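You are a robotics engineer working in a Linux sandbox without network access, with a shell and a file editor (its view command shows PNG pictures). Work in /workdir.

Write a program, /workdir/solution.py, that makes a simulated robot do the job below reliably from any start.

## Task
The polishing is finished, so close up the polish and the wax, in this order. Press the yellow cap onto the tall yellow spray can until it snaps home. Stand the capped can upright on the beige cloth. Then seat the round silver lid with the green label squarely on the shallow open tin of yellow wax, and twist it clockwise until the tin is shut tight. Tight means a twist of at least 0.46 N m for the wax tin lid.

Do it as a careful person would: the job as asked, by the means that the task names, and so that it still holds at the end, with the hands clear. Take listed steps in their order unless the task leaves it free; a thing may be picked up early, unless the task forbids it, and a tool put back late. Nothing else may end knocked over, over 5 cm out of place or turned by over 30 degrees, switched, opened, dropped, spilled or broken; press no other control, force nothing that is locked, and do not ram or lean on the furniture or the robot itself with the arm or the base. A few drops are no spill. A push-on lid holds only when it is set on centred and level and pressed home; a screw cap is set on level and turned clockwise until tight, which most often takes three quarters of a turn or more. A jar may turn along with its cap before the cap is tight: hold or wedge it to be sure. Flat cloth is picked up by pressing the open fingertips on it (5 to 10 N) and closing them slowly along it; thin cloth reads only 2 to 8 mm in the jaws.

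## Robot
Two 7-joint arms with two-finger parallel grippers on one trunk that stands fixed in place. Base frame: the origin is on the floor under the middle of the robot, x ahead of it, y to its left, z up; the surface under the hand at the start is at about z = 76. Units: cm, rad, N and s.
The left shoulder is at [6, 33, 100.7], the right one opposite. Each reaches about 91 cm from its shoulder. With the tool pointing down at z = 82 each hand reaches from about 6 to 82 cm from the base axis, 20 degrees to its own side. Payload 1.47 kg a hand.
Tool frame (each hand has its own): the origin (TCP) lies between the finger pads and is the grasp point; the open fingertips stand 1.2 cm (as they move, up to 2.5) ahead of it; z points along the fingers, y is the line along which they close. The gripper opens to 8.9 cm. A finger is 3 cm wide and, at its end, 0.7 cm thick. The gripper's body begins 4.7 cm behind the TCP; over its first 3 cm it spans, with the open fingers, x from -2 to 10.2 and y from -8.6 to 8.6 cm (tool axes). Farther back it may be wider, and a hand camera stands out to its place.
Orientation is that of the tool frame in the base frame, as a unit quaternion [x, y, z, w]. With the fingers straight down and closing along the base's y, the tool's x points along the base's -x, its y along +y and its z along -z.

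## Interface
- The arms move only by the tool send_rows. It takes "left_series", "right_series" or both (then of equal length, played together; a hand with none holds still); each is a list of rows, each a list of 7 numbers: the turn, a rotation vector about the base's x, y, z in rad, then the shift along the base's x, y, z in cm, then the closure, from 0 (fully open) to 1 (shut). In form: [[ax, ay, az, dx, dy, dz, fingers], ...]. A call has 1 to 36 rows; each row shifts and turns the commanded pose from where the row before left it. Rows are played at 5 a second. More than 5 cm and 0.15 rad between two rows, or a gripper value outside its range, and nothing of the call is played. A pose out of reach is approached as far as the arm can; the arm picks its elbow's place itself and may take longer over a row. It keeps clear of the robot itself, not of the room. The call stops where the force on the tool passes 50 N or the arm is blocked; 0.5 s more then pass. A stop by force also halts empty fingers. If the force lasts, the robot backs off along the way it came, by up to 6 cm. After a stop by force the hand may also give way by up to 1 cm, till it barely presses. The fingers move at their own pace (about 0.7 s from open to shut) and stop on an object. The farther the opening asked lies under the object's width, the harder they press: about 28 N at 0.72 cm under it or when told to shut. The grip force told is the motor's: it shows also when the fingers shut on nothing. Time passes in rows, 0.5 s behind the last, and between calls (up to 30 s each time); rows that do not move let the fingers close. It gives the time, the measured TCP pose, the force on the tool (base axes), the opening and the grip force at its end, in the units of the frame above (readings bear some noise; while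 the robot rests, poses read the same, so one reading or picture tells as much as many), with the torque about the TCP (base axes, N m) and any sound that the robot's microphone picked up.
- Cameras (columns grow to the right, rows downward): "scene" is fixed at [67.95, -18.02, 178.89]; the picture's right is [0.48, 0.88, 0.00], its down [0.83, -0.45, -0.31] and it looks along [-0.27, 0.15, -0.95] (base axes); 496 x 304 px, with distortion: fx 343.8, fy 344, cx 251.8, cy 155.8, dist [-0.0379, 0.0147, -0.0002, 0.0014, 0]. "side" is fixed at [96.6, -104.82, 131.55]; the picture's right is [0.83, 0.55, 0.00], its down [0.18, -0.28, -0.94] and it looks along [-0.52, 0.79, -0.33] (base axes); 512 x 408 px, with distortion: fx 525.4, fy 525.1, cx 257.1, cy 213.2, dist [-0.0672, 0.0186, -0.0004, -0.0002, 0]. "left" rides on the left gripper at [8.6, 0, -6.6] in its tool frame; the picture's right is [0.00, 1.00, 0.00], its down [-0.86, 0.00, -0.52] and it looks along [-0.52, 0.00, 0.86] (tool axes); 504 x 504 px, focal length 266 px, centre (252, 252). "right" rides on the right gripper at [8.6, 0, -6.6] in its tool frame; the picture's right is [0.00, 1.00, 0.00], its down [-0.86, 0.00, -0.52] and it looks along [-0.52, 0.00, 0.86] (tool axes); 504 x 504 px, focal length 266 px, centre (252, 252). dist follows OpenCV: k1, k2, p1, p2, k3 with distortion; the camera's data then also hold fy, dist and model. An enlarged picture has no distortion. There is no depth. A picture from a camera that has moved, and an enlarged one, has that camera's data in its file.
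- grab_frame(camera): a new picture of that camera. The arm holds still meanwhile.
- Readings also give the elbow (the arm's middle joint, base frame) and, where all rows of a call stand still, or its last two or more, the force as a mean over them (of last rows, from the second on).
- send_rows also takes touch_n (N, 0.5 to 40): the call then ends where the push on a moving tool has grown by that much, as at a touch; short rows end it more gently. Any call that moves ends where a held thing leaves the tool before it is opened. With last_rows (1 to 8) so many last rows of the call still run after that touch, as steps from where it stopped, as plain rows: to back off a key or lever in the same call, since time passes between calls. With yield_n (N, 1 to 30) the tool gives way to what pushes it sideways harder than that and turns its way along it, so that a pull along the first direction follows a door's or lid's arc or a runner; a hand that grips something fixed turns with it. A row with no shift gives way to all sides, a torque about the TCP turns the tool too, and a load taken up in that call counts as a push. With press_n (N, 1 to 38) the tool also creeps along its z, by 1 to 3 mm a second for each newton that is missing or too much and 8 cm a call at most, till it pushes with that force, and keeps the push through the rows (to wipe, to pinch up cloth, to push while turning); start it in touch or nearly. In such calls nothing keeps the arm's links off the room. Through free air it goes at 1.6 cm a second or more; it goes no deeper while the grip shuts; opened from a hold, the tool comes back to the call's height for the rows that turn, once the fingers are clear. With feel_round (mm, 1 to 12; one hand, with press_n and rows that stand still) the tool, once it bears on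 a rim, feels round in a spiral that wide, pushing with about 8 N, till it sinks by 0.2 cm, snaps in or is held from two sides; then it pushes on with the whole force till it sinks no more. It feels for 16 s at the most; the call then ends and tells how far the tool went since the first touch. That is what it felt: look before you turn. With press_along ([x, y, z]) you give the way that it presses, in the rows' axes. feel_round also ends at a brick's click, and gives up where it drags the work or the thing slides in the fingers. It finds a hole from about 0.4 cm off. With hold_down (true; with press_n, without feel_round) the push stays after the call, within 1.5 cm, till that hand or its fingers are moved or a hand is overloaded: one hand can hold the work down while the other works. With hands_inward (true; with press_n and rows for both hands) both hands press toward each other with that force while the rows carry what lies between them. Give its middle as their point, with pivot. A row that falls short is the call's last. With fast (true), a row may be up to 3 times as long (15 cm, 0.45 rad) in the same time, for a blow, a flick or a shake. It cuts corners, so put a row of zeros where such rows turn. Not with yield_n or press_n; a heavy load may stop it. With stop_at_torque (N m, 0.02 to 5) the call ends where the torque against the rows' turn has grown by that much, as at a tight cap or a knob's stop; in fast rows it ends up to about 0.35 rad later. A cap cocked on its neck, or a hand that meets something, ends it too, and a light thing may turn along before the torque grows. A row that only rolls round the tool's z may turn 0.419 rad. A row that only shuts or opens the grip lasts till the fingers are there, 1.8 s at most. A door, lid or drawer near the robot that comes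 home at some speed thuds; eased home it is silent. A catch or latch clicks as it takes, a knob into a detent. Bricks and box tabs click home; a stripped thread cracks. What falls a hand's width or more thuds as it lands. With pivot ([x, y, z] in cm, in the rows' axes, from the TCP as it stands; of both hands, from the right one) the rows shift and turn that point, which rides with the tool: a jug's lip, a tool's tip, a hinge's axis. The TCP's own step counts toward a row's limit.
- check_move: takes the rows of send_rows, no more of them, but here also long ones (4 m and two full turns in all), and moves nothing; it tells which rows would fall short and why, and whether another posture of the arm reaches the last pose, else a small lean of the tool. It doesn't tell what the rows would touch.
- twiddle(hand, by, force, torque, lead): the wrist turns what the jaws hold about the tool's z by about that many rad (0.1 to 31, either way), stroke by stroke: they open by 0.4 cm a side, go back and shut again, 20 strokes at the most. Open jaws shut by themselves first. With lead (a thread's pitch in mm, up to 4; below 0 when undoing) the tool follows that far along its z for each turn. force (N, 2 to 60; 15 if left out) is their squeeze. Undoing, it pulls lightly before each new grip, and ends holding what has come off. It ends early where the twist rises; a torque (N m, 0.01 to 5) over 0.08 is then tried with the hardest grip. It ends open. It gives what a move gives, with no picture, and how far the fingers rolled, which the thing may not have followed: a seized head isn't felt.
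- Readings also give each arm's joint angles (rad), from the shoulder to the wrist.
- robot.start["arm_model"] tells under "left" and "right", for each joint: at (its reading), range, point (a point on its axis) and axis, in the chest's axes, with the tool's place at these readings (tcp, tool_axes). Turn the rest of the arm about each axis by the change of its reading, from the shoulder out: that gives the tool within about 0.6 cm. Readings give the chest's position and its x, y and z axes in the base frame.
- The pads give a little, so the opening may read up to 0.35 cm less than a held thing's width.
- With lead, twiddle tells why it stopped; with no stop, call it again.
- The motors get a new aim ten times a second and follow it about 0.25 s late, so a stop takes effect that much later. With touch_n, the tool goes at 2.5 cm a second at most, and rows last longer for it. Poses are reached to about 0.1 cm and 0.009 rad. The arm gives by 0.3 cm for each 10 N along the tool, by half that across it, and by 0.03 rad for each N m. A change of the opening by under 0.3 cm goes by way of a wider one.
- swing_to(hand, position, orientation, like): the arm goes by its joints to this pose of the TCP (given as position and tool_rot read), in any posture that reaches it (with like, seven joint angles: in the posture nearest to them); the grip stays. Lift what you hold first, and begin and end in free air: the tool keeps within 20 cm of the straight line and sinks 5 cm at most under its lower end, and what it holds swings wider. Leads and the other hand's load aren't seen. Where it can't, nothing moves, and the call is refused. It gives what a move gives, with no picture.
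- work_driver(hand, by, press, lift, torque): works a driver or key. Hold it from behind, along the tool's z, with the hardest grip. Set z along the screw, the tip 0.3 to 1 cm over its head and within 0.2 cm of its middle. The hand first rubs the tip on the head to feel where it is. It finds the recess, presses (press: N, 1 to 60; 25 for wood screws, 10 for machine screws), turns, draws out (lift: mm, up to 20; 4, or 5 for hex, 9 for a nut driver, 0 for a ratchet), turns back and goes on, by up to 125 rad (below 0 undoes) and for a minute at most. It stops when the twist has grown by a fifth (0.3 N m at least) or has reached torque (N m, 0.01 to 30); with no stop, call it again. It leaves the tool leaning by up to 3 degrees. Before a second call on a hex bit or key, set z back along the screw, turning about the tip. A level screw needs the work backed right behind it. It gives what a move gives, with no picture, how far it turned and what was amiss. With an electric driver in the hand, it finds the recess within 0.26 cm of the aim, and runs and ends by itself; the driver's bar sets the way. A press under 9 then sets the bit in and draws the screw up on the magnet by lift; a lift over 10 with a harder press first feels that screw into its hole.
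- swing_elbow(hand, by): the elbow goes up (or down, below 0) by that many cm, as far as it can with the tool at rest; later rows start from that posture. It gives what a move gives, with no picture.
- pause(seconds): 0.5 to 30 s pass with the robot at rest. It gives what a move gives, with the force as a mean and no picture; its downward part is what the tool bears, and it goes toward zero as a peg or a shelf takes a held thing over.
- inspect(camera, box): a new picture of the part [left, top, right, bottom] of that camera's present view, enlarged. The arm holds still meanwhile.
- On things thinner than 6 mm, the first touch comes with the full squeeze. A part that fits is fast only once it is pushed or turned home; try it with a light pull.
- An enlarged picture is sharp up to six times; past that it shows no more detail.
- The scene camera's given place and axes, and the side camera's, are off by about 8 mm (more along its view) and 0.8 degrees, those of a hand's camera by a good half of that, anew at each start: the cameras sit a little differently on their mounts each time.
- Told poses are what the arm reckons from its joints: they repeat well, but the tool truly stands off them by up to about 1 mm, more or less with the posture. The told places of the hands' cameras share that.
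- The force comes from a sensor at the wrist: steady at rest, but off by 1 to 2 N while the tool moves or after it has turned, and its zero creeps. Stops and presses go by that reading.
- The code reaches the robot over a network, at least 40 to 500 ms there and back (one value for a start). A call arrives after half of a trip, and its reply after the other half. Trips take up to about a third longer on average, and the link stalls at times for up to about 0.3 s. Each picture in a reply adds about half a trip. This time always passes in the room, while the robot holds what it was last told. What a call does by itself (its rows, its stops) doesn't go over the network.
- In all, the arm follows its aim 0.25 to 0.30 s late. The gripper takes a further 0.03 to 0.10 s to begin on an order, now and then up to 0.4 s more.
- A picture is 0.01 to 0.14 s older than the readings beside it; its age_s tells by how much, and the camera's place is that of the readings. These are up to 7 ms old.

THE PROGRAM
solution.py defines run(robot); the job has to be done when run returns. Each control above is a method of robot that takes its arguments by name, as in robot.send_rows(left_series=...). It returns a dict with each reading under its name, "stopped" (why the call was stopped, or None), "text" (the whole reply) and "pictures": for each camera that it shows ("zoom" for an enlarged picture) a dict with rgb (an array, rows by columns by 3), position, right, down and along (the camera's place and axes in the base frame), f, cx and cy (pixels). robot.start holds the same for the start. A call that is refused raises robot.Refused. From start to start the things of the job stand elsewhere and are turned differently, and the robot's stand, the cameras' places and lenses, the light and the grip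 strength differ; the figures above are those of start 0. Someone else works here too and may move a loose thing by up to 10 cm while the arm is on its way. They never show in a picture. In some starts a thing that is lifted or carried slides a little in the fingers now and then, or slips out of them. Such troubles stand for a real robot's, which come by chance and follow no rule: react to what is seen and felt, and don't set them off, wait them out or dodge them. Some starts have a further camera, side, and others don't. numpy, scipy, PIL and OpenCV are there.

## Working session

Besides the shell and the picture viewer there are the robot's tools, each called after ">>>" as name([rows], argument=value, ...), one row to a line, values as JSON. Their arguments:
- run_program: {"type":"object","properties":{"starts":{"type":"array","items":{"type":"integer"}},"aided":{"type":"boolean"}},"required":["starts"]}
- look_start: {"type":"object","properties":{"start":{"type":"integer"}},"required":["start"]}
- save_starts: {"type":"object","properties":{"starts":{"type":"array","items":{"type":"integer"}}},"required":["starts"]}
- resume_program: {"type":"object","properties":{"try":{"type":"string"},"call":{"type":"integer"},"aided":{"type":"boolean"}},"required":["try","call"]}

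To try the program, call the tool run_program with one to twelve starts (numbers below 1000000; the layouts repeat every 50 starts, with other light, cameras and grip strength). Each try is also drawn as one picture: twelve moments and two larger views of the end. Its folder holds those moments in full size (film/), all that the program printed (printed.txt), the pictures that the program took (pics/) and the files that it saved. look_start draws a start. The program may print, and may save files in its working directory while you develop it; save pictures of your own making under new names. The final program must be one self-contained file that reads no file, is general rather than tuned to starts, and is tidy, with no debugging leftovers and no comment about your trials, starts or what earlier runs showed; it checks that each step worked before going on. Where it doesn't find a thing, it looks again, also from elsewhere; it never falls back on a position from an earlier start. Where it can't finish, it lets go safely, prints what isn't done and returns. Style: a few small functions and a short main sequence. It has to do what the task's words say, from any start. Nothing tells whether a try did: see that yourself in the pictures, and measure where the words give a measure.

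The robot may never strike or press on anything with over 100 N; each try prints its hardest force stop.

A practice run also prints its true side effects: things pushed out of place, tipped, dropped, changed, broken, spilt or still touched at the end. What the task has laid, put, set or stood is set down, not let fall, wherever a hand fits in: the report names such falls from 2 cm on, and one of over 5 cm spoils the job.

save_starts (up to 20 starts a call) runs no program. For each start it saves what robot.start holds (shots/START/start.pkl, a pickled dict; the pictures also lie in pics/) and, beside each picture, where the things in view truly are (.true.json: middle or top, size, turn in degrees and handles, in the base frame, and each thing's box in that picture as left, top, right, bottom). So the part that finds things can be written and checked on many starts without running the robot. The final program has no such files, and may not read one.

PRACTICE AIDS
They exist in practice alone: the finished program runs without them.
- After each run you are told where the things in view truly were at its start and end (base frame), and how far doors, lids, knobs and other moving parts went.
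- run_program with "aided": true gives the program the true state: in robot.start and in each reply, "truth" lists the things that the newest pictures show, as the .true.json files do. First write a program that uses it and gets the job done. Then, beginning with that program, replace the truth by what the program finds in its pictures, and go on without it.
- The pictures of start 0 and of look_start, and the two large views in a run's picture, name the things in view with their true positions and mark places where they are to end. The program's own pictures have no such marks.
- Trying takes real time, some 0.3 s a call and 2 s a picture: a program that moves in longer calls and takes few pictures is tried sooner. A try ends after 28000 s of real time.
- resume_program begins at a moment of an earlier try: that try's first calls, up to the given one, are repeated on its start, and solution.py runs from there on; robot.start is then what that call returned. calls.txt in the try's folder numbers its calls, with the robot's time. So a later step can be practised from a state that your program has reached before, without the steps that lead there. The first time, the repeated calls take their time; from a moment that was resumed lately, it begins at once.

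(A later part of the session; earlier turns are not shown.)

```bash
cd /workdir && wc -l src/* && cat src/a_things.py src/b_vision.py
```

```text
  128 src/a_things.py
  181 src/b_vision.py
  178 src/c_hand.py
  258 src/d_job.py
  196 src/e_steps.py
   61 src/z_dev.py
 1002 total
"""Cap the polish, stand it on the cloth, then screw the lid tight on the wax tin.

Lengths are in cm. A tool pose is [x, y, z, yaw, pitch, roll]; with no turn the
fingers point down and the hand's camera is on the side of the robot.
"""
import re
from contextlib import suppress
from dataclasses import dataclass, field, replace
from itertools import product

import cv2
import numpy as np
from scipy.ndimage import distance_transform_edt, gaussian_filter, gaussian_filter1d, grey_erosion
from scipy.optimize import least_squares
from scipy.spatial.transform import Rotation

BENCH = 76.0
UP = np.array([0.0, 0.0, 1.0])
DOWN = Rotation.from_quat([0, 1, 0, 0])
SLIDE, SHIFT, TUMBLE = np.eye(6)[[0, 1, 5]], np.eye(6)[:3], np.eye(6)   # ways a thing may move


class Setback(Exception):
    """A step did not work and has to be begun again."""


def rotation(pose):
    return Rotation.from_euler("ZYX", pose[3:]) * DOWN


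def pose_at(point, z, yaw, pitch=0.0, tool_point=(0, 0, 0)):
    """The pose that puts a point of the tool at height z over a point of the bench."""
    pose = np.array([point[0], point[1], z, yaw, pitch, 0.0])
    pose[:3] -= rotation(pose).apply(tool_point)
    return pose


def apart(a, b):
    """Distance as seen from above."""
    return np.linalg.norm(np.asarray(a)[..., :2] - np.asarray(b)[..., :2], axis=-1)


def resample(points, marks, new_marks):
    return np.column_stack([np.interp(new_marks, marks, column) for column in points.T])


def arc(radius, height, half_angle=np.pi, count=12):
    """Points on a circle round z, to both sides of x."""
    angles = half_angle * ((2 * np.arange(count) + 1) / count - 1)
    return np.c_[radius * np.cos(angles), radius * np.sin(angles), np.full(count, height)]


def arcs(*specs):
    return np.vstack([arc(*spec) for spec in specs])


# ---------------------------------------------------------------- the things

@dataclass(eq=False)
class Thing:
    """A round thing: its shape and colours about its centre, and where it was last seen."""
    name: str
    radius: float
    height: float
    rings: tuple = ()      # (radius, height) of the circles that make up its outline
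    patches: tuple = ()    # (colour, points, whether they show it); x faces the camera
    seam: tuple = ()       # a circle whose near half shows as an edge
    edges: str = "light"   # the picture layer in which its outline is clearest
    grip: float = 0.0      # height of the TCP over its centre when gripped standing
    perches: tuple = (0,)  # heights over the bench at which to look for it
    centre: np.ndarray = None
    axis: np.ndarray = field(default_factory=UP.copy)

    @property
    def upright(self):
        return self.axis[2] > np.cos(0.15)

    @property
    def lying(self):
        return abs(self.axis[2]) < 0.7

    @property
    def motions(self):
        return SHIFT if len(self.perches) > 1 else SLIDE

    @property
    def half_height(self):
        return abs(self.axis[2]) * self.height / 2 + np.hypot(*self.axis[:2]) * self.radius

    @property
    def top(self):
        return self.centre[2] + self.half_height

    def turned(self, axis):
        """A copy that rests on the same surface with its axis another way."""
        other = replace(self, axis=axis)
        other.centre = self.centre + (other.half_height - self.half_height) * UP
        return other


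def make_things():
    body = (("label", arcs((2.85, 3, 1), (2.85, -2, 1), (2.85, -7, 1)), True),
            ("yellow", arcs((4.5, -10, 1.7)), False))
    can = Thing("spray can", 2.85, 19.5, ((2.75, -9.2), (2.8, 6.6), (1.7, 8.25)),
                body + (("yellow", arcs((2.85, 5.9, 1.2)), True),
                        ("yellow", arcs((2, 7.8), (1, 8.5)), False)),
                seam=(2.83, 6.75), grip=5.75)
    capped = Thing("capped can", 2.85, 21.6,
                   ((2.72, -9.9), (2.81, 5.6), (2.77, 10.25), (2.62, 10.5)),
                   body + (("yellow", arcs((2.8, 6, 1), (2.8, 9, 1), (1.7, 10.8)), True),
                           ("yellow", arcs((-4, 10.8, 1.5)), False)), seam=(2.82, 5.55), grip=6.6)
    cap = Thing("yellow cap", 2.85, 5.2, ((2.81, -2.66), (2.77, 2.08), (2.62, 2.3)),
                (("yellow", arcs((2.3, -2.2), (2.3, 2.2), (1, 0)), True),
                 ("yellow", arcs((5.2, 0)), False)), grip=0.2)
    tin = Thing("wax tin", 4.0, 2.2, ((3.852, 1.1),),
                (("wax", arcs((1.5, 1), (3.2, 1)), True), ("wax", arcs((4.8, 1)), False)),
                edges="yellowness")
    lid = Thing("tin lid", 4.3, 1.1, ((4.17, 0.32),),
                (("green", arcs((1.2, 0.5), (1.8, 0.5)), True),
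                 ("grey", arcs((3.9, 0.5)), True), ("green", arcs((5, 0.5)), False)),
                grip=0.15, perches=(0, 2, 4.5, 7))
    cloth = Thing("cloth", 8.0, 0.6,
                  patches=(("beige", arcs((2, 0), (5, 0)), True),
                           ("beige", arcs((6.5, 0), (8, 0, np.pi, 24)), True),
                           ("beige", arcs((16, 0)), False)))
    return can, capped, cap, tin, lid, cloth


# ---------------------------------------------------------------- seeing

BENCH_GRID = np.mgrid[20:78:0.5, -50:62:0.5].reshape(2, -1).T
SEEN = 0.2   # the least score that counts as having seen a thing


class View:
    """A picture from a hand's camera; mount is how far that camera sits off its told place."""

    def __init__(self, picture, mount):
        self.mount = mount
        self.origin = np.array(picture["position"])
        self.axes = np.array([picture["right"], picture["down"], picture["along"]]).T
        self.focal, self.middle = picture["f"], np.array([picture["cx"], picture["cy"]]) - 0.5
        self.layers = colour_layers(picture["rgb"].astype(np.float32))

    @property
    def eye(self):
        return self.origin + self.axes @ self.mount[:3]

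    def project(self, points):
        local = (points - self.eye) @ (self.axes @ Rotation.from_rotvec(self.mount[3:]).as_matrix())
        return local[..., :2] / np.maximum(local[..., 2:], 0.5) * self.focal + self.middle

    def sample(self, layer, pixels):
        """Values at these pixels, with a last axis for channels; NaN where nothing is seen."""
        grid = pixels.reshape(len(pixels), -1, 2).astype(np.float32)
        values = cv2.remap(self.layers[layer], grid, None, cv2.INTER_LINEAR, borderValue=[np.nan] * 4)
        return values.reshape(*pixels.shape[:-1], -1)

    def hide(self, points):
        """Blank what a convex body with these corners covers."""
        hull = cv2.convexHull(self.project(points).astype(np.int32))
        for layer in self.layers.values():
            cv2.fillConvexPoly(layer, hull, [np.nan] * 4)

    def hide_thing(self, thing, margin):
        ends = [(thing.radius + margin, end * thing.height / 2) for end in (-1, 1)]
        self.hide(surface(self, replace(thing, rings=ends)))


def colour_layers(rgb):
    r, g, b = np.moveaxis(cv2.GaussianBlur(rgb, (0, 0), 0.8), 2, 0)
    yellowness = (np.minimum(r, g) - b) / (np.maximum(r, g) + 15)
    hue = (g + 5) / (r + 5)
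    soft = np.log(cv2.GaussianBlur(rgb, (0, 0), 4) + 10)
    soft -= np.median(soft[len(soft) // 4:len(soft) // 2], axis=(0, 1))
    brightness = (r + g) / np.median(r + g + 1)
    yellow = (yellowness > 0.4) & (hue > 0.68) & (hue < 1.03)
    grey = np.ptp([r, g, b], axis=0) < 0.2 * (g + 15)
    layers = {
        "light": np.log(rgb + 30),
        "yellowness": 3 * yellowness,
        "yellow": yellow,
        "grey": grey,
        "label": yellow | (brightness > 1.15),
        "wax": (yellowness > 0.1) & (yellowness < 0.55) & (hue > 0.78) & (hue < 1.1) & (brightness > 1.3),
        "green": (g - r > 0.13 * (g + 15)) & (b < 1.02 * g) & (b > 0.55 * g),
        "beige": (yellowness > -0.02) & (yellowness < 0.33) & (hue > 0.8) & (hue < 1.06) & (brightness > 2),
        "bare": (np.abs(soft[..., 0] - soft[..., 2]) < 0.11) & (np.abs(soft.mean(2)) < 0.5),
    }
    return {name: np.ascontiguousarray(layer, np.float32) for name, layer in layers.items()}


def facing(view, centres, axis):
    """Axes (as rows) of a round thing, with x turned toward the camera."""
    y = np.cross(axis, view.eye - centres + 1e-6)
    y /= np.linalg.norm(y, axis=-1, keepdims=True)
    return np.stack([np.cross(y, axis), y, np.broadcast_to(axis, y.shape)], axis=-2)


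def colour_match(view, thing, centres):
    """How well, from 0 to 1, the picture shows the thing's colours at each of these centres."""
    axes, score = facing(view, centres, thing.axis), 1.0
    for colour, points, shown in thing.patches:
        values = view.sample(colour, view.project(points @ axes + centres[:, None]))[..., 0]
        seen = np.maximum(np.isfinite(values).sum(1), 0.4 * len(points))
        share = np.nansum(values, axis=1) / seen
        score = score * (share if shown else 1 - share)
    return score


def surface(view, thing):
    """Points on the thing's rings, in the base frame."""
    points = np.vstack([arc(radius, height, count=72) for radius, height in thing.rings])
    return points @ facing(view, thing.centre, thing.axis) + thing.centre


def outline(view, thing):
    """Points on the thing's visible edges, and the edges' directions in the picture."""
    points = surface(view, thing)
    pixels = view.project(points)
    hull = cv2.convexHull(pixels.astype(np.float32), returnPoints=False).ravel()
    hull = np.r_[hull, hull[0]]
    run = np.r_[0, np.cumsum(np.linalg.norm(np.diff(pixels[hull], axis=0), axis=1))]
    curves = [resample(points[hull], run, np.linspace(0, run[-1], 90, endpoint=False))]
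    if thing.seam:
        curves.append(arc(*thing.seam, 1.1, 40) @ facing(view, thing.centre, thing.axis) + thing.centre)
    along = np.vstack([np.gradient(view.project(curve), axis=0) for curve in curves])
    return np.vstack(curves), along / (np.linalg.norm(along, axis=1, keepdims=True) + 1e-9)


def match_edges(view, thing, reach):
    """Pair outline points with edges in the picture up to reach away.

    Gives the points, their pixels, the edges' normals (cm per pixel) and how many points were in sight.
    """
    points, along = outline(view, thing)
    across = along[:, ::-1] * [1, -1]
    scale = view.focal / np.maximum((points - view.eye) @ view.axes[:, 2:], 0.5)
    steps = np.arange(-30, 31)
    stride = np.maximum(reach * scale, 3) / 20 * across
    lines = view.project(points)[:, None] + steps[:, None] * stride[:, None]
    strips = np.mean([view.sample(thing.edges, lines + (side * scale * along)[:, None])
                      for side in np.linspace(-0.15, 0.15, 7)], axis=0)
    change = 7.5 * gaussian_filter1d(strips, 3, axis=1, order=1, truncate=2.5)
    slope = np.linalg.norm(change, axis=2) * np.where(change[..., 0] < 0, 1, 0.5)
    in_sight = np.isfinite(slope[:, 30])
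    slope, each = np.nan_to_num(slope), np.arange(len(points))
    shifts = np.mgrid[-20:21, -20:21].reshape(2, -1).T
    shifted = np.rint(shifts @ across.T).astype(int)
    expected = shifted[np.sqrt(slope)[each, shifted + 30].sum(1).argmax()]
    best = np.where(np.abs(steps - expected[:, None]) <= 9, slope, 0).argmax(1)
    good = in_sight & (slope[each, best] > 0.15) & (np.abs(steps[best] - expected) < 9)
    return points[good], lines[each, best][good], (across / scale)[good], in_sight.sum()


def fit(views, thing, motions, calibrate=False, first=1.0):
    """Move the thing along these motions (rows of shift and turn) till its outline lies on the edges.

    With calibrate the camera's mount is fitted too. Gives the share of the outline that fits.
    """
    mount = views[0].mount
    for reach in np.geomspace(first, 0.2, 4):
        matches = [match_edges(view, thing, reach) for view in views]

        def misses(x):
            motion = x[:len(motions)] @ motions
            turn = Rotation.from_rotvec(motion[3:]).as_matrix().T
            if calibrate:
                mount[:] = x[len(motions):]
            errors = [((view.project((points - thing.centre) @ turn + thing.centre + motion[:3]) - pixels)
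                       * normals).sum(1) for view, (points, pixels, normals, _) in zip(views, matches)]
            return np.concatenate([mount * np.repeat([0.03, 5], 3), motion * np.repeat([0.05, 0.3], 3), *errors])

        start = np.r_[np.zeros(len(motions)), mount if calibrate else []]
        x = least_squares(misses, start, loss="cauchy", f_scale=reach / 5, max_nfev=20).x
        errors = misses(x)[12:]
        motion = x[:len(motions)] @ motions
        thing.centre = thing.centre + motion[:3]
        thing.axis = Rotation.from_rotvec(motion[3:]).apply(thing.axis)
    in_sight = max(sum(match[3] for match in matches), 30 * len(views))
    pixel = np.linalg.norm(np.vstack([match[2] for match in matches]), axis=1)
    return np.exp(-(errors / np.hypot(0.07, 0.7 * pixel)) ** 2).sum() / in_sight


def rate(views, thing, motions, **options):
    """Fit a copy of the thing; gives its score by edges and colours, and the copy."""
    guess = replace(thing)
    edges = fit(views, guess, motions, **options) if thing.rings else 1.0
    return edges * np.mean([colour_match(view, guess, guess.centre[None]) for view in views]), guess


def best(rated):
    return max(rated, key=lambda pair: pair[0], default=(0.0, None))


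def sightings(view, thing, axes=(UP,)):
    """Rated guesses at where the thing rests with its axis along one of these."""
    found = []
    for guess, perch in product([replace(thing, axis=axis) for axis in axes], thing.perches):
        centres = np.c_[BENCH_GRID, np.full(len(BENCH_GRID), BENCH + perch + guess.half_height)]
        scores = colour_match(view, guess, centres)
        for _ in range(3):
            if scores.max() > 0.1:
                guess.centre = centres[scores.argmax()]
                scores[apart(centres, guess.centre) < thing.radius] = 0
                found.append(rate([view], guess, thing.motions))
    return found
```

```bash
cd /workdir && cat src/c_hand.py src/d_job.py
```

```text
# ---------------------------------------------------------------- moving

CAMERA = np.array([8.6, 0.0, -6.6])   # in the tool frame
CAMERA_AXES = np.array([[0, 1, 0], [-0.86, 0, -0.52], [-0.52, 0, 0.86]])
OPEN = 8.9
GAP = 1.8                             # kept between what moves and what stands
TRAVEL_Z = 101.5                      # the fingers pass over the standing can


def finger_points(width, side):
    """Points on one finger at this opening, in the tool frame."""
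    tip = 2.5 - 1.3 * (width / OPEN) ** 2
    section = ((0, tip), (0.9, tip), (1.1, -1.5), (1.8, -2.7), (2.6, -3.9), (4.2, -4.7), (0, -4.7))
    return np.array([(x, side * (width / 2 + y), z) for x in (-1.5, 0, 1.5) for y, z in section])


def hand_points(width):
    """Points on the fingers, the gripper's body, the camera and the wrist, in the tool frame."""
    body = product((-3, 3), np.linspace(-1, 1, 7) * (width / 2 + 4.2), (-5.5, -9))
    camera = product((5, 7.5, 10.2), (-2.5, 0, 2.5), (-6.3, -11))
    wrist = arcs(*[(4.5, z) for z in range(-28, -9, 4)])
    return np.vstack([finger_points(width, 1), finger_points(width, -1), *body, *camera, wrist])


def clearance(poses, width, things):
    """The least gap between the hand at any of these poses and the things."""
    shape = hand_points(width)
    points = np.vstack([rotation(pose).apply(shape) + pose[:3] for pose in poses])
    return min((np.maximum(apart(points, thing.centre) - thing.radius, points[:, 2] - thing.top).min()
                for thing in things), default=np.inf)


def lift_to_clear(pose, width, things):
    """How much higher the hand has to be to pass over the things."""
    points = rotation(pose).apply(hand_points(width)) + pose[:3]
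    return max(np.max(thing.top + GAP - points[:, 2], initial=0, where=apart(points, thing.centre) < thing.radius + GAP)
               for thing in things)


class Hand:
    """One arm with its gripper, its camera and what it holds."""

    def __init__(self, robot, name, sounds):
        self.robot, self.name, self.sounds = robot, name, sounds
        self.side = 1 if name == "left" else -1
        self.shoulder = np.array([6.0, 33.0 * self.side])
        self.home = pose_at((33, 8 + 42 * self.side), 110, 0.7 * self.side)
        self.closure, self.held, self.grasp = 0.0, None, None
        self.mount, self.calibrated, self.camera_offsets = np.zeros(6), False, []
        self.read(robot.start)
        self.aim = self.pose.copy()

    def read(self, reply):
        angles = (Rotation.from_quat(reply[f"{self.name}_tool_rot"]) * DOWN.inv()).as_euler("ZYX")
        angles[0] = self.wrap(angles[0])
        self.pose = np.r_[reply[f"{self.name}_position"], angles]
        self.force = np.array(reply[f"{self.name}_contact_force"])
        self.torque = np.array(reply[f"{self.name}_wrist_torque"])
        self.width = reply[f"{self.name}_gripper_width"]
        self.sounds += re.findall(r"\b(snap|pop|crack)", "".join(re.findall("heard:.*", reply["text"])))

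    def wrap(self, yaw):
        """The same yaw within the turn that this wrist can make."""
        return self.side * ((self.side * yaw + 0.5) % (2 * np.pi) - 0.5)

    def within_reach(self, pose):
        """The pose, drawn in toward the shoulder if it lies too far out."""
        limit = np.sqrt(69.5 ** 2 - (pose[2] - 79.5) ** 2)
        share = min(1.0, limit / apart(pose, self.shoulder))
        return np.r_[self.shoulder + share * (pose[:2] - self.shoulder), pose[2:]]

    def series(self, poses):
        rows = [[*(rotation(b) * rotation(a).inv()).as_rotvec(), *(b - a)[:3], self.closure]
                for a, b in zip([self.aim, *poses], poses)]
        return {f"{self.name}_series": np.array(rows).tolist()}

    def arrived(self, reply, goal):
        """Take in the reply to a move, and keep track of what is held."""
        self.read(reply)
        short = np.abs(self.pose - goal) > np.repeat([0.12, 0.012], 3)
        self.aim = np.array(self.pose if reply["stopped"] or short.any() else goal)
        if self.held:
            thing = self.held
            offset, thing.axis = rotation(self.pose).apply(self.grasp)
            thing.centre = self.pose[:3] + offset
            if "left the tool" in (reply["stopped"] or "") or self.width < 2 * thing.radius - 0.9:
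                self.held = None
                raise Setback(f"the {thing.name} slipped out of the fingers")

    def send(self, poses, **options):
        """Play these poses; tells whether an awaited touch ended the move."""
        reply = self.robot.send_rows(**self.series(poses), **options)
        self.arrived(reply, poses[-1])
        if reply["stopped"] and not options:
            raise Setback(f"the {self.name} arm was stopped: {reply['stopped']}")
        if "out of reach" in reply["text"] and np.abs(self.pose - poses[-1]).max() > 0.5:
            raise Setback(f"the {self.name} arm fell short")
        return bool(reply["stopped"])

    def move(self, goal, step=4.0, turn=0.14, **options):
        change = goal - self.aim
        count = int(max(np.linalg.norm(change[:3]) / step, np.abs(change[3:]).sum() / turn)) + 1
        path = np.linspace(self.aim, goal, count + 1)[1:]
        return any(self.send(path[first:first + 36], **options) for first in range(0, count, 36))

    def to_height(self, z, step=2.0, **options):
        return self.move(np.r_[self.aim[:2], z, self.aim[3:]], step, **options)

    def lower(self, z, touch_n):
        """Go down slowly; tells whether something was touched on the way."""
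        return self.to_height(z, 0.3, touch_n=touch_n)

    def rise(self):
        if self.aim[2] < TRAVEL_Z - 0.3:
            self.move(self.within_reach(np.r_[self.aim[:2], TRAVEL_Z, self.aim[3:]]), 2.5)

    def travel(self, goal):
        """Go to a pose, over the top of everything unless it is close by."""
        if apart(goal, self.aim) > 2 or np.abs(goal - self.aim)[3:].max() > 0.2:
            self.rise()
            self.move(self.within_reach(np.r_[goal[:2], max(goal[2], TRAVEL_Z), goal[3:]]))
        if np.abs(goal - self.aim).max() > 0.01:
            self.move(goal, 2.5)

    def jaws(self, closure):
        self.closure, self.held = closure, None
        self.send([self.aim])

    def hold(self, thing):
        """Note how the thing sits between the fingers."""
        self.grasp = rotation(self.pose).inv().apply([thing.centre - self.pose[:3], thing.axis]) * [1, 0, 1]
        self.grasp[1] /= np.linalg.norm(self.grasp[1])
        self.held = thing

    def view_of(self, picture):
        """The told places of camera and tool disagree a little; go by the tool's."""
        view = View(picture, self.mount)
        self.camera_offsets.append(view.origin - self.pose[:3] - rotation(self.pose).apply(CAMERA))
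        view.origin = view.origin - np.mean(self.camera_offsets, axis=0)
        return view

    def blank_fingers(self, view):
        for side in (-1, 1):
            view.hide(rotation(self.pose).apply(finger_points(self.width, side)) + self.pose[:3])
        return view

    def look(self):
        """A picture without the fingers and what they hold."""
        view = self.view_of(self.robot.grab_frame(camera=self.name)["pictures"][self.name])
        if self.held:
            self.check_grasp(view)
            view.hide_thing(self.held, 0.15)
        return self.blank_fingers(view)

    def look_closely(self, thing):
        """An enlarged picture of where the thing is expected."""
        size = np.hypot(thing.radius, thing.height / 2) if thing.lying else thing.radius
        around = arcs((size + 2, thing.half_height + 1), (size + 2, -thing.half_height)) + thing.centre
        local = (rotation(self.pose).inv().apply(around - self.pose[:3]) - CAMERA) @ CAMERA_AXES.T
        pixels = np.clip(252 + 266 * local[:, :2] / local[:, 2:], 20, 484)
        box = [int(edge) for edge in (*pixels.min(0) - 8, *pixels.max(0) + 8)]
        return self.blank_fingers(self.view_of(self.robot.inspect(camera=self.name, box=box)["pictures"]["zoom"]))

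    def check_grasp(self, view):
        """See whether the held thing has slid or swung between the pads."""
        thing = self.held
        x, y, z = rotation(self.pose).as_matrix().T
        motions = np.array([[*x, 0, 0, 0], [*z, 0, 0, 0], [0, 0, 0, *y]])
        guesses = [replace(thing, centre=thing.centre + 0.7 * (a * x + b * z))
                   for a, b in product((-1, 0, 1), repeat=2)]
        slid = [(fit([view], guess, motions[:2], first=0.6), guess) for guess in map(replace, guesses)]
        swung = [(fit([view], guess, motions, first=0.6) - 0.1, guess) for guess in guesses]
        score, guess = best(slid + swung)
        if score > 0.3:
            thing.centre, thing.axis = guess.centre, guess.axis
            self.hold(thing)


# ---------------------------------------------------------------- finding, picking and placing

POSTURES = {"left": [0.7, -0.7, -0.6, 2.1, -0.4, 1.7, -2.4], "right": [0.6, -0.6, -0.5, 2.1, -0.3, 1.6, -1.8]}
SURVEY = ((38, -25), (38, -8), (38, 10), (38, 26), (38, 44))
FURTHER_SURVEY = ((54, 40), (28, 32), (54, 18), (28, -2), (56, -8), (56, -32))
CIRCUIT = ((0.3, (-3, 0, 5)), (1.6, (2, 6, 0)), (3.1, (-4, 0, 0)), (4.4, (2, -6, 0)))   # yaw, tool point
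CELLS = np.moveaxis(np.mgrid[23.0:78, -50:62], 0, -1)
FALLEN = tuple(arc(1, 0))   # axes of a thing on its side
CLUTTER_Z = BENCH + 5       # how high unknown things on the bench are taken to be
LEAN = 0.34                 # how far the hand can lean to its camera's side near the bench


class Bench:
    """The two hands and what they know of the things on the bench."""

    def __init__(self, robot):
        self.robot, self.sounds = robot, []
        self.known = np.zeros(CELLS.shape[:2], bool)   # bare bench, or under a thing of the job
        self.hands = self.right, self.left = [Hand(robot, name, self.sounds) for name in ("right", "left")]
        self.open_can, self.capped_can, self.cap, self.tin, self.lid, self.cloth = make_things()
        self.stand = Thing("lid's stand", 4.3, 0.0)

    @property
    def capped(self):
        return [sound for sound in self.sounds if sound != "crack"][-1:] == ["snap"]

    def obstacles(self, *but):
        polish = [self.capped_can] if self.capped else [self.open_can, self.cap]
        return [thing for thing in (*polish, self.tin, self.lid, self.stand)
                if thing.centre is not None and thing not in but]

    def use(self, hand):
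        """Get the other hand out of this one's way."""
        other = self.left if hand is self.right else self.right
        if apart(other.aim, other.home) > 1:
            other.travel(other.home)
        return hand

    def hand_for(self, point):
        return self.use(self.right if apart(point, self.right.shoulder) < 64 or point[1] < 10 else self.left)

    def tour(self, places):
        """Pictures from high over these places, taken as they are asked for."""
        for place in places:
            hand = self.hand_for(place)
            hand.travel(hand.within_reach(pose_at(place, 111, 0.2 * hand.side)))
            yield hand.look()

    def examine(self, thing, guess, axes):
        """Look at a likely place from all sides; tells whether the thing is there, and notes how it rests."""
        hand, views = self.hand_for(guess.centre), []
        for yaw, tool_point in CIRCUIT:
            hand.travel(hand.within_reach(pose_at(guess.centre, TRAVEL_Z + 1, yaw * hand.side, 0, tool_point)))
            views.append(hand.look_closely(guess))
        if not hand.calibrated:
            score, guess = rate(views, guess, thing.motions, calibrate=True, first=2.0)
            hand.calibrated = score > SEEN
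            hand.mount *= hand.calibrated
        score, guess = best(rate(views, guess.turned(axis), thing.motions) for axis in axes)
        loose_score, loose = rate(views, guess, TUMBLE)
        if loose_score > 1.4 * score:
            score, guess = loose_score, loose
        if score > SEEN:
            thing.centre, thing.axis = guess.centre, guess.axis
        return score > SEEN

    def guesses(self, thing, fallen):
        """Likely places for the thing: first near where it was last seen, then all over the bench."""
        last = [] if thing.centre is None else [thing.centre[:2] - (7, 0)]
        twin = {self.cap: self.open_can, self.open_can: self.cap}.get(thing)
        for view in self.tour([*last, *SURVEY, *FURTHER_SURVEY]):
            if twin and twin.centre is not None:
                view.hide_thing(twin, 0.3)
            standing, lying = best(sightings(view, thing)), best(sightings(view, thing, fallen))
            for score, guess in (standing, lying) if standing[0] > 0.5 * lying[0] else (lying, standing):
                if score > 0.7 * SEEN:
                    yield guess

    def find(self, thing):
        fallen = FALLEN if thing.height > thing.radius else ()
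        for guess in self.guesses(thing, fallen):
            if self.examine(thing, guess, (UP, -UP, *fallen) if thing is self.cap else [guess.axis]):
                return
        raise Setback(f"the {thing.name} is nowhere to be seen")

    def spot(self, view, thing):
        """Bring the thing's place up to date from one picture; tells whether it is seen."""
        score, guess = rate([view], thing, thing.motions, first=0.6)
        if score < 1.5 * SEEN or not thing.rings:
            nearby = [(0.9 * rating, other) for rating, other in sightings(view, thing, [thing.axis])
                      if apart(other.centre, thing.centre) < 14]
            score, guess = best([(score, guess), *nearby])
        if score > SEEN:
            thing.centre, thing.axis = guess.centre, guess.axis
        return score > SEEN

    def clear_yaw(self, hand, poses_at, *but):
        """A handy yaw at which the open hand is clear of the things at all of poses_at(yaw)."""
        yaws = hand.side * np.arange(0.2, 5.3, 0.1)
        gaps = np.array([clearance(poses_at(yaw), OPEN, self.obstacles(*but)) for yaw in yaws])
        return yaws[np.argmax(np.minimum(gaps, 1.5) - 0.05 * np.abs(yaws - 0.8 * hand.side))]

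    def grip_pose(self, hand, thing):
        """From above; at a slant if the thing has to be turned up afterwards."""
        if thing.lying:
            yaw = hand.wrap(np.arctan2(-thing.axis[1], -thing.axis[0]))
            return pose_at(thing.centre, thing.centre[2] + 0.3, yaw, -LEAN)
        z, pitch = max(thing.centre[2] + thing.grip, BENCH + 1.5), -LEAN * (thing.axis[2] < 0)
        yaw = self.clear_yaw(hand, lambda yaw: [pose_at(thing.centre, z, yaw, pitch)], thing,
                             *[other for other in self.obstacles() if apart(other.centre, thing.centre) < 2])
        return pose_at(thing.centre, z, yaw, pitch)

    def pick(self, hand, thing):
        self.use(hand).jaws(0)
        for _ in range(4):
            grip, before = self.grip_pose(hand, thing), thing.centre
            hand.travel(np.r_[grip[:2], thing.top + 3, grip[3:]])
            if not self.spot(hand.look(), thing):
                break
            if apart(before, thing.centre) < 0.6:
                hand.move(np.r_[grip[:2] + (thing.centre - before)[:2], thing.top + 2.2, grip[3:]])
                if hand.lower(grip[2], 4) and hand.pose[2] > grip[2] + 0.3:
                    raise Setback(f"the fingers met something on the way round the {thing.name}")
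                hand.jaws(1)
                if abs(hand.width - 2 * thing.radius) > 0.5:
                    raise Setback(f"the fingers missed the {thing.name}")
                return hand.hold(thing)
        raise Setback(f"the {thing.name} is not where it was")

    def chart(self, views):
        """Note where the bench is bare, or will be once the things of the job are taken away."""
        for view, thing in product(views, self.obstacles()):
            view.hide_thing(thing, 1.5)
        points = np.dstack([CELLS, np.full(CELLS.shape[:2], BENCH)])
        bare = np.array([view.sample("bare", view.project(points))[..., 0] for view in views])
        self.known = np.nansum(bare, axis=0) > 0.7 * np.isfinite(bare).sum(0)
        for thing in self.obstacles():
            self.known |= apart(CELLS, thing.centre) < thing.radius + 3

    def room(self):
        """For each cell, how far it is from the bench's edge and from unknown things."""
        return distance_transform_edt(np.pad(self.known, 1))[1:-1, 1:-1]

    def carrying_path(self, hand, goal):
        """Poses that take the held thing to a goal round other things, or just over them."""
        thing, offset, others = hand.held, hand.grasp[0], self.obstacles(hand.held)
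        spare = self.room() - thing.radius
        ground = np.where(spare < 0.5, CLUTTER_Z, BENCH)
        for other in others:
            ground = np.maximum(ground, other.top * (apart(CELLS, other.centre) < other.radius + thing.radius + GAP))
        cost, end = ground - BENCH + 10 * (spare < 0.5) + (spare < 2.5), goal[:3] + rotation(goal).apply(offset)
        if ground[cell_of(end)] > BENCH:   # the last stretch is high up in any case
            cost[apart(CELLS, end) < 14] = 0
        way = cheapest_way(gaussian_filter(cost, 0.8), thing.centre, end)
        count = int(max(len(way) / 1.3, np.abs(goal - hand.aim)[3:].sum() / 0.1)) + 2
        way = resample(way, np.arange(len(way)), np.linspace(0, len(way) - 1, count))
        poses = np.array([pose_at(place, ground[cell_of(place)] + GAP + thing.height / 2, *angles, offset)
                          for place, angles in zip(way, np.linspace(hand.aim[3:5], goal[3:5], count))])
        poses[:, 2] += [lift_to_clear(pose, hand.width, others) for pose in poses]
        poses[-1, 2] = max(poses[-1, 2], goal[2])
        index = np.arange(count)
        poses[:, 2] = (poses[:, 2] - 2.0 * np.abs(index - index[:, None])).max(1)
        return poses

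    def carry(self, hand, place, yaw, foot_z=BENCH):
        """Bring the held thing upright over a place, checking the grasp on the way; gives the view from there."""
        for _ in range(12):
            path = self.carrying_path(hand, placing_pose(hand, place, foot_z, yaw))
            if abs(path[0, 2] - hand.aim[2]) > 0.5:
                hand.to_height(path[0, 2], 1.5)
            leg = np.array_split(path, len(path) // 22 + 1)[0]
            hand.send(leg)
            view = hand.look()
            if len(leg) == len(path):
                return view
        raise Setback(f"no way was found for the {hand.held.name}")

    def carry_over(self, hand, target, choose_yaw, foot_z):
        """Carry the held thing over a target, following the target if it has been moved; gives the yaw."""
        for _ in range(4):
            before, yaw = target.centre, choose_yaw()
            views = (self.carry(hand, before, hand.wrap(yaw + turn * hand.side), foot_z + turn)
                     for turn in (0, 1.6, 3.2))
            if not any(self.spot(view, target) for view in views):
                break
            if apart(before, target.centre) < 1.2 and abs(hand.aim[3] - yaw) < 0.1:
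                return yaw
        raise Setback(f"the {target.name} is not where it was")

    def touch_down(self, hand, place, foot_z, touch_n):
        """Lower the held thing till it bears on something, which is expected at foot_z."""
        goal = placing_pose(hand, place, foot_z, hand.aim[3])
        hand.move(np.r_[goal[:2], max(hand.aim[2], goal[2] + 1), goal[3:]], 0.5, 0.05)
        if not hand.lower(goal[2] - 1.8, touch_n):
            raise Setback(f"nothing was felt under the {hand.held.name}")
        if hand.pose[2] > goal[2] + 1.5:
            raise Setback(f"the {hand.held.name} met something too high up")

    def free_spot(self, hand):
        """A near patch of bare bench for the held thing that the right hand reaches too."""
        thing = hand.held
        gaps = [self.room(), *(apart(CELLS, other.centre) - other.radius - 1 for other in self.obstacles(thing))]
        spare = np.min(gaps, axis=0) - thing.radius
        good = (spare > 2) & (np.maximum(apart(CELLS, hand.shoulder), apart(CELLS, self.right.shoulder)) < 62.5)
        if not good.any():
            raise Setback(f"there is no free place for the {thing.name}")
        cost = apart(CELLS, thing.centre) - 4 * np.minimum(spare, 4 if thing.upright else 7)
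        return CELLS[good][cost[good].argmin()]

    def put_down(self, hand):
        """Stand the held thing on a free patch of the bench."""
        spot = self.free_spot(hand)
        yaw = self.clear_yaw(hand, lambda yaw: [placing_pose(hand, spot, BENCH, yaw)], hand.held)
        self.carry(hand, spot, yaw)
        self.touch_down(hand, spot, BENCH, 5)
        hand.jaws(0)
        hand.rise()

    def make_ready(self, thing):
        """Find the thing, and see that it stands upright within reach of the right hand."""
        for _ in range(4):
            self.find(thing)
            hand = self.hand_for(thing.centre)
            if hand is self.right and thing.axis[2] > 0.9:
                return
            self.pick(hand, thing)
            self.put_down(hand)
        raise Setback(f"the {thing.name} could not be stood up")


def cell_of(point):
    return np.unravel_index(apart(CELLS, point).argmin(), CELLS.shape[:2])


def cheapest_way(cost, start, goal):
    """A smooth line of places from start to goal, short and over cells that cost little."""
    steps = np.array([[1.4, 1, 1.4], [1, 99, 1], [1.4, 1, 1.4]])
    cost = cost + 0.03 * (apart(CELLS, start) + apart(CELLS, goal) - apart(start, goal))
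    total = np.full(cost.shape, 1e6)
    total[cell_of(goal)] = 0
    for _ in range(sum(cost.shape)):
        total = np.minimum(total, grey_erosion(total, structure=-steps) + cost)
    cells, padded = [cell_of(start)], np.pad(total, 1, constant_values=1e7)
    while total[cells[-1]] > 0:
        i, j = cells[-1]
        di, dj = np.unravel_index((padded[i:i + 3, j:j + 3] + steps).argmin(), (3, 3))
        cells.append((i + di - 1, j + dj - 1))
    way = gaussian_filter1d([CELLS[cell] for cell in cells], 1.5, axis=0, mode="nearest")
    return np.vstack([start[:2], way[1:-1], goal[:2]])


def placing_pose(hand, place, foot_z, yaw):
    """The pose that has the held thing over a place, as near upright as the hand may lean."""
    offset, axis = hand.grasp
    pitch = np.clip(np.arctan2(axis[0], -axis[2]), -LEAN, np.pi / 2 - LEAN)
    return pose_at(place, foot_z + hand.held.height / 2, yaw, pitch, offset)
```

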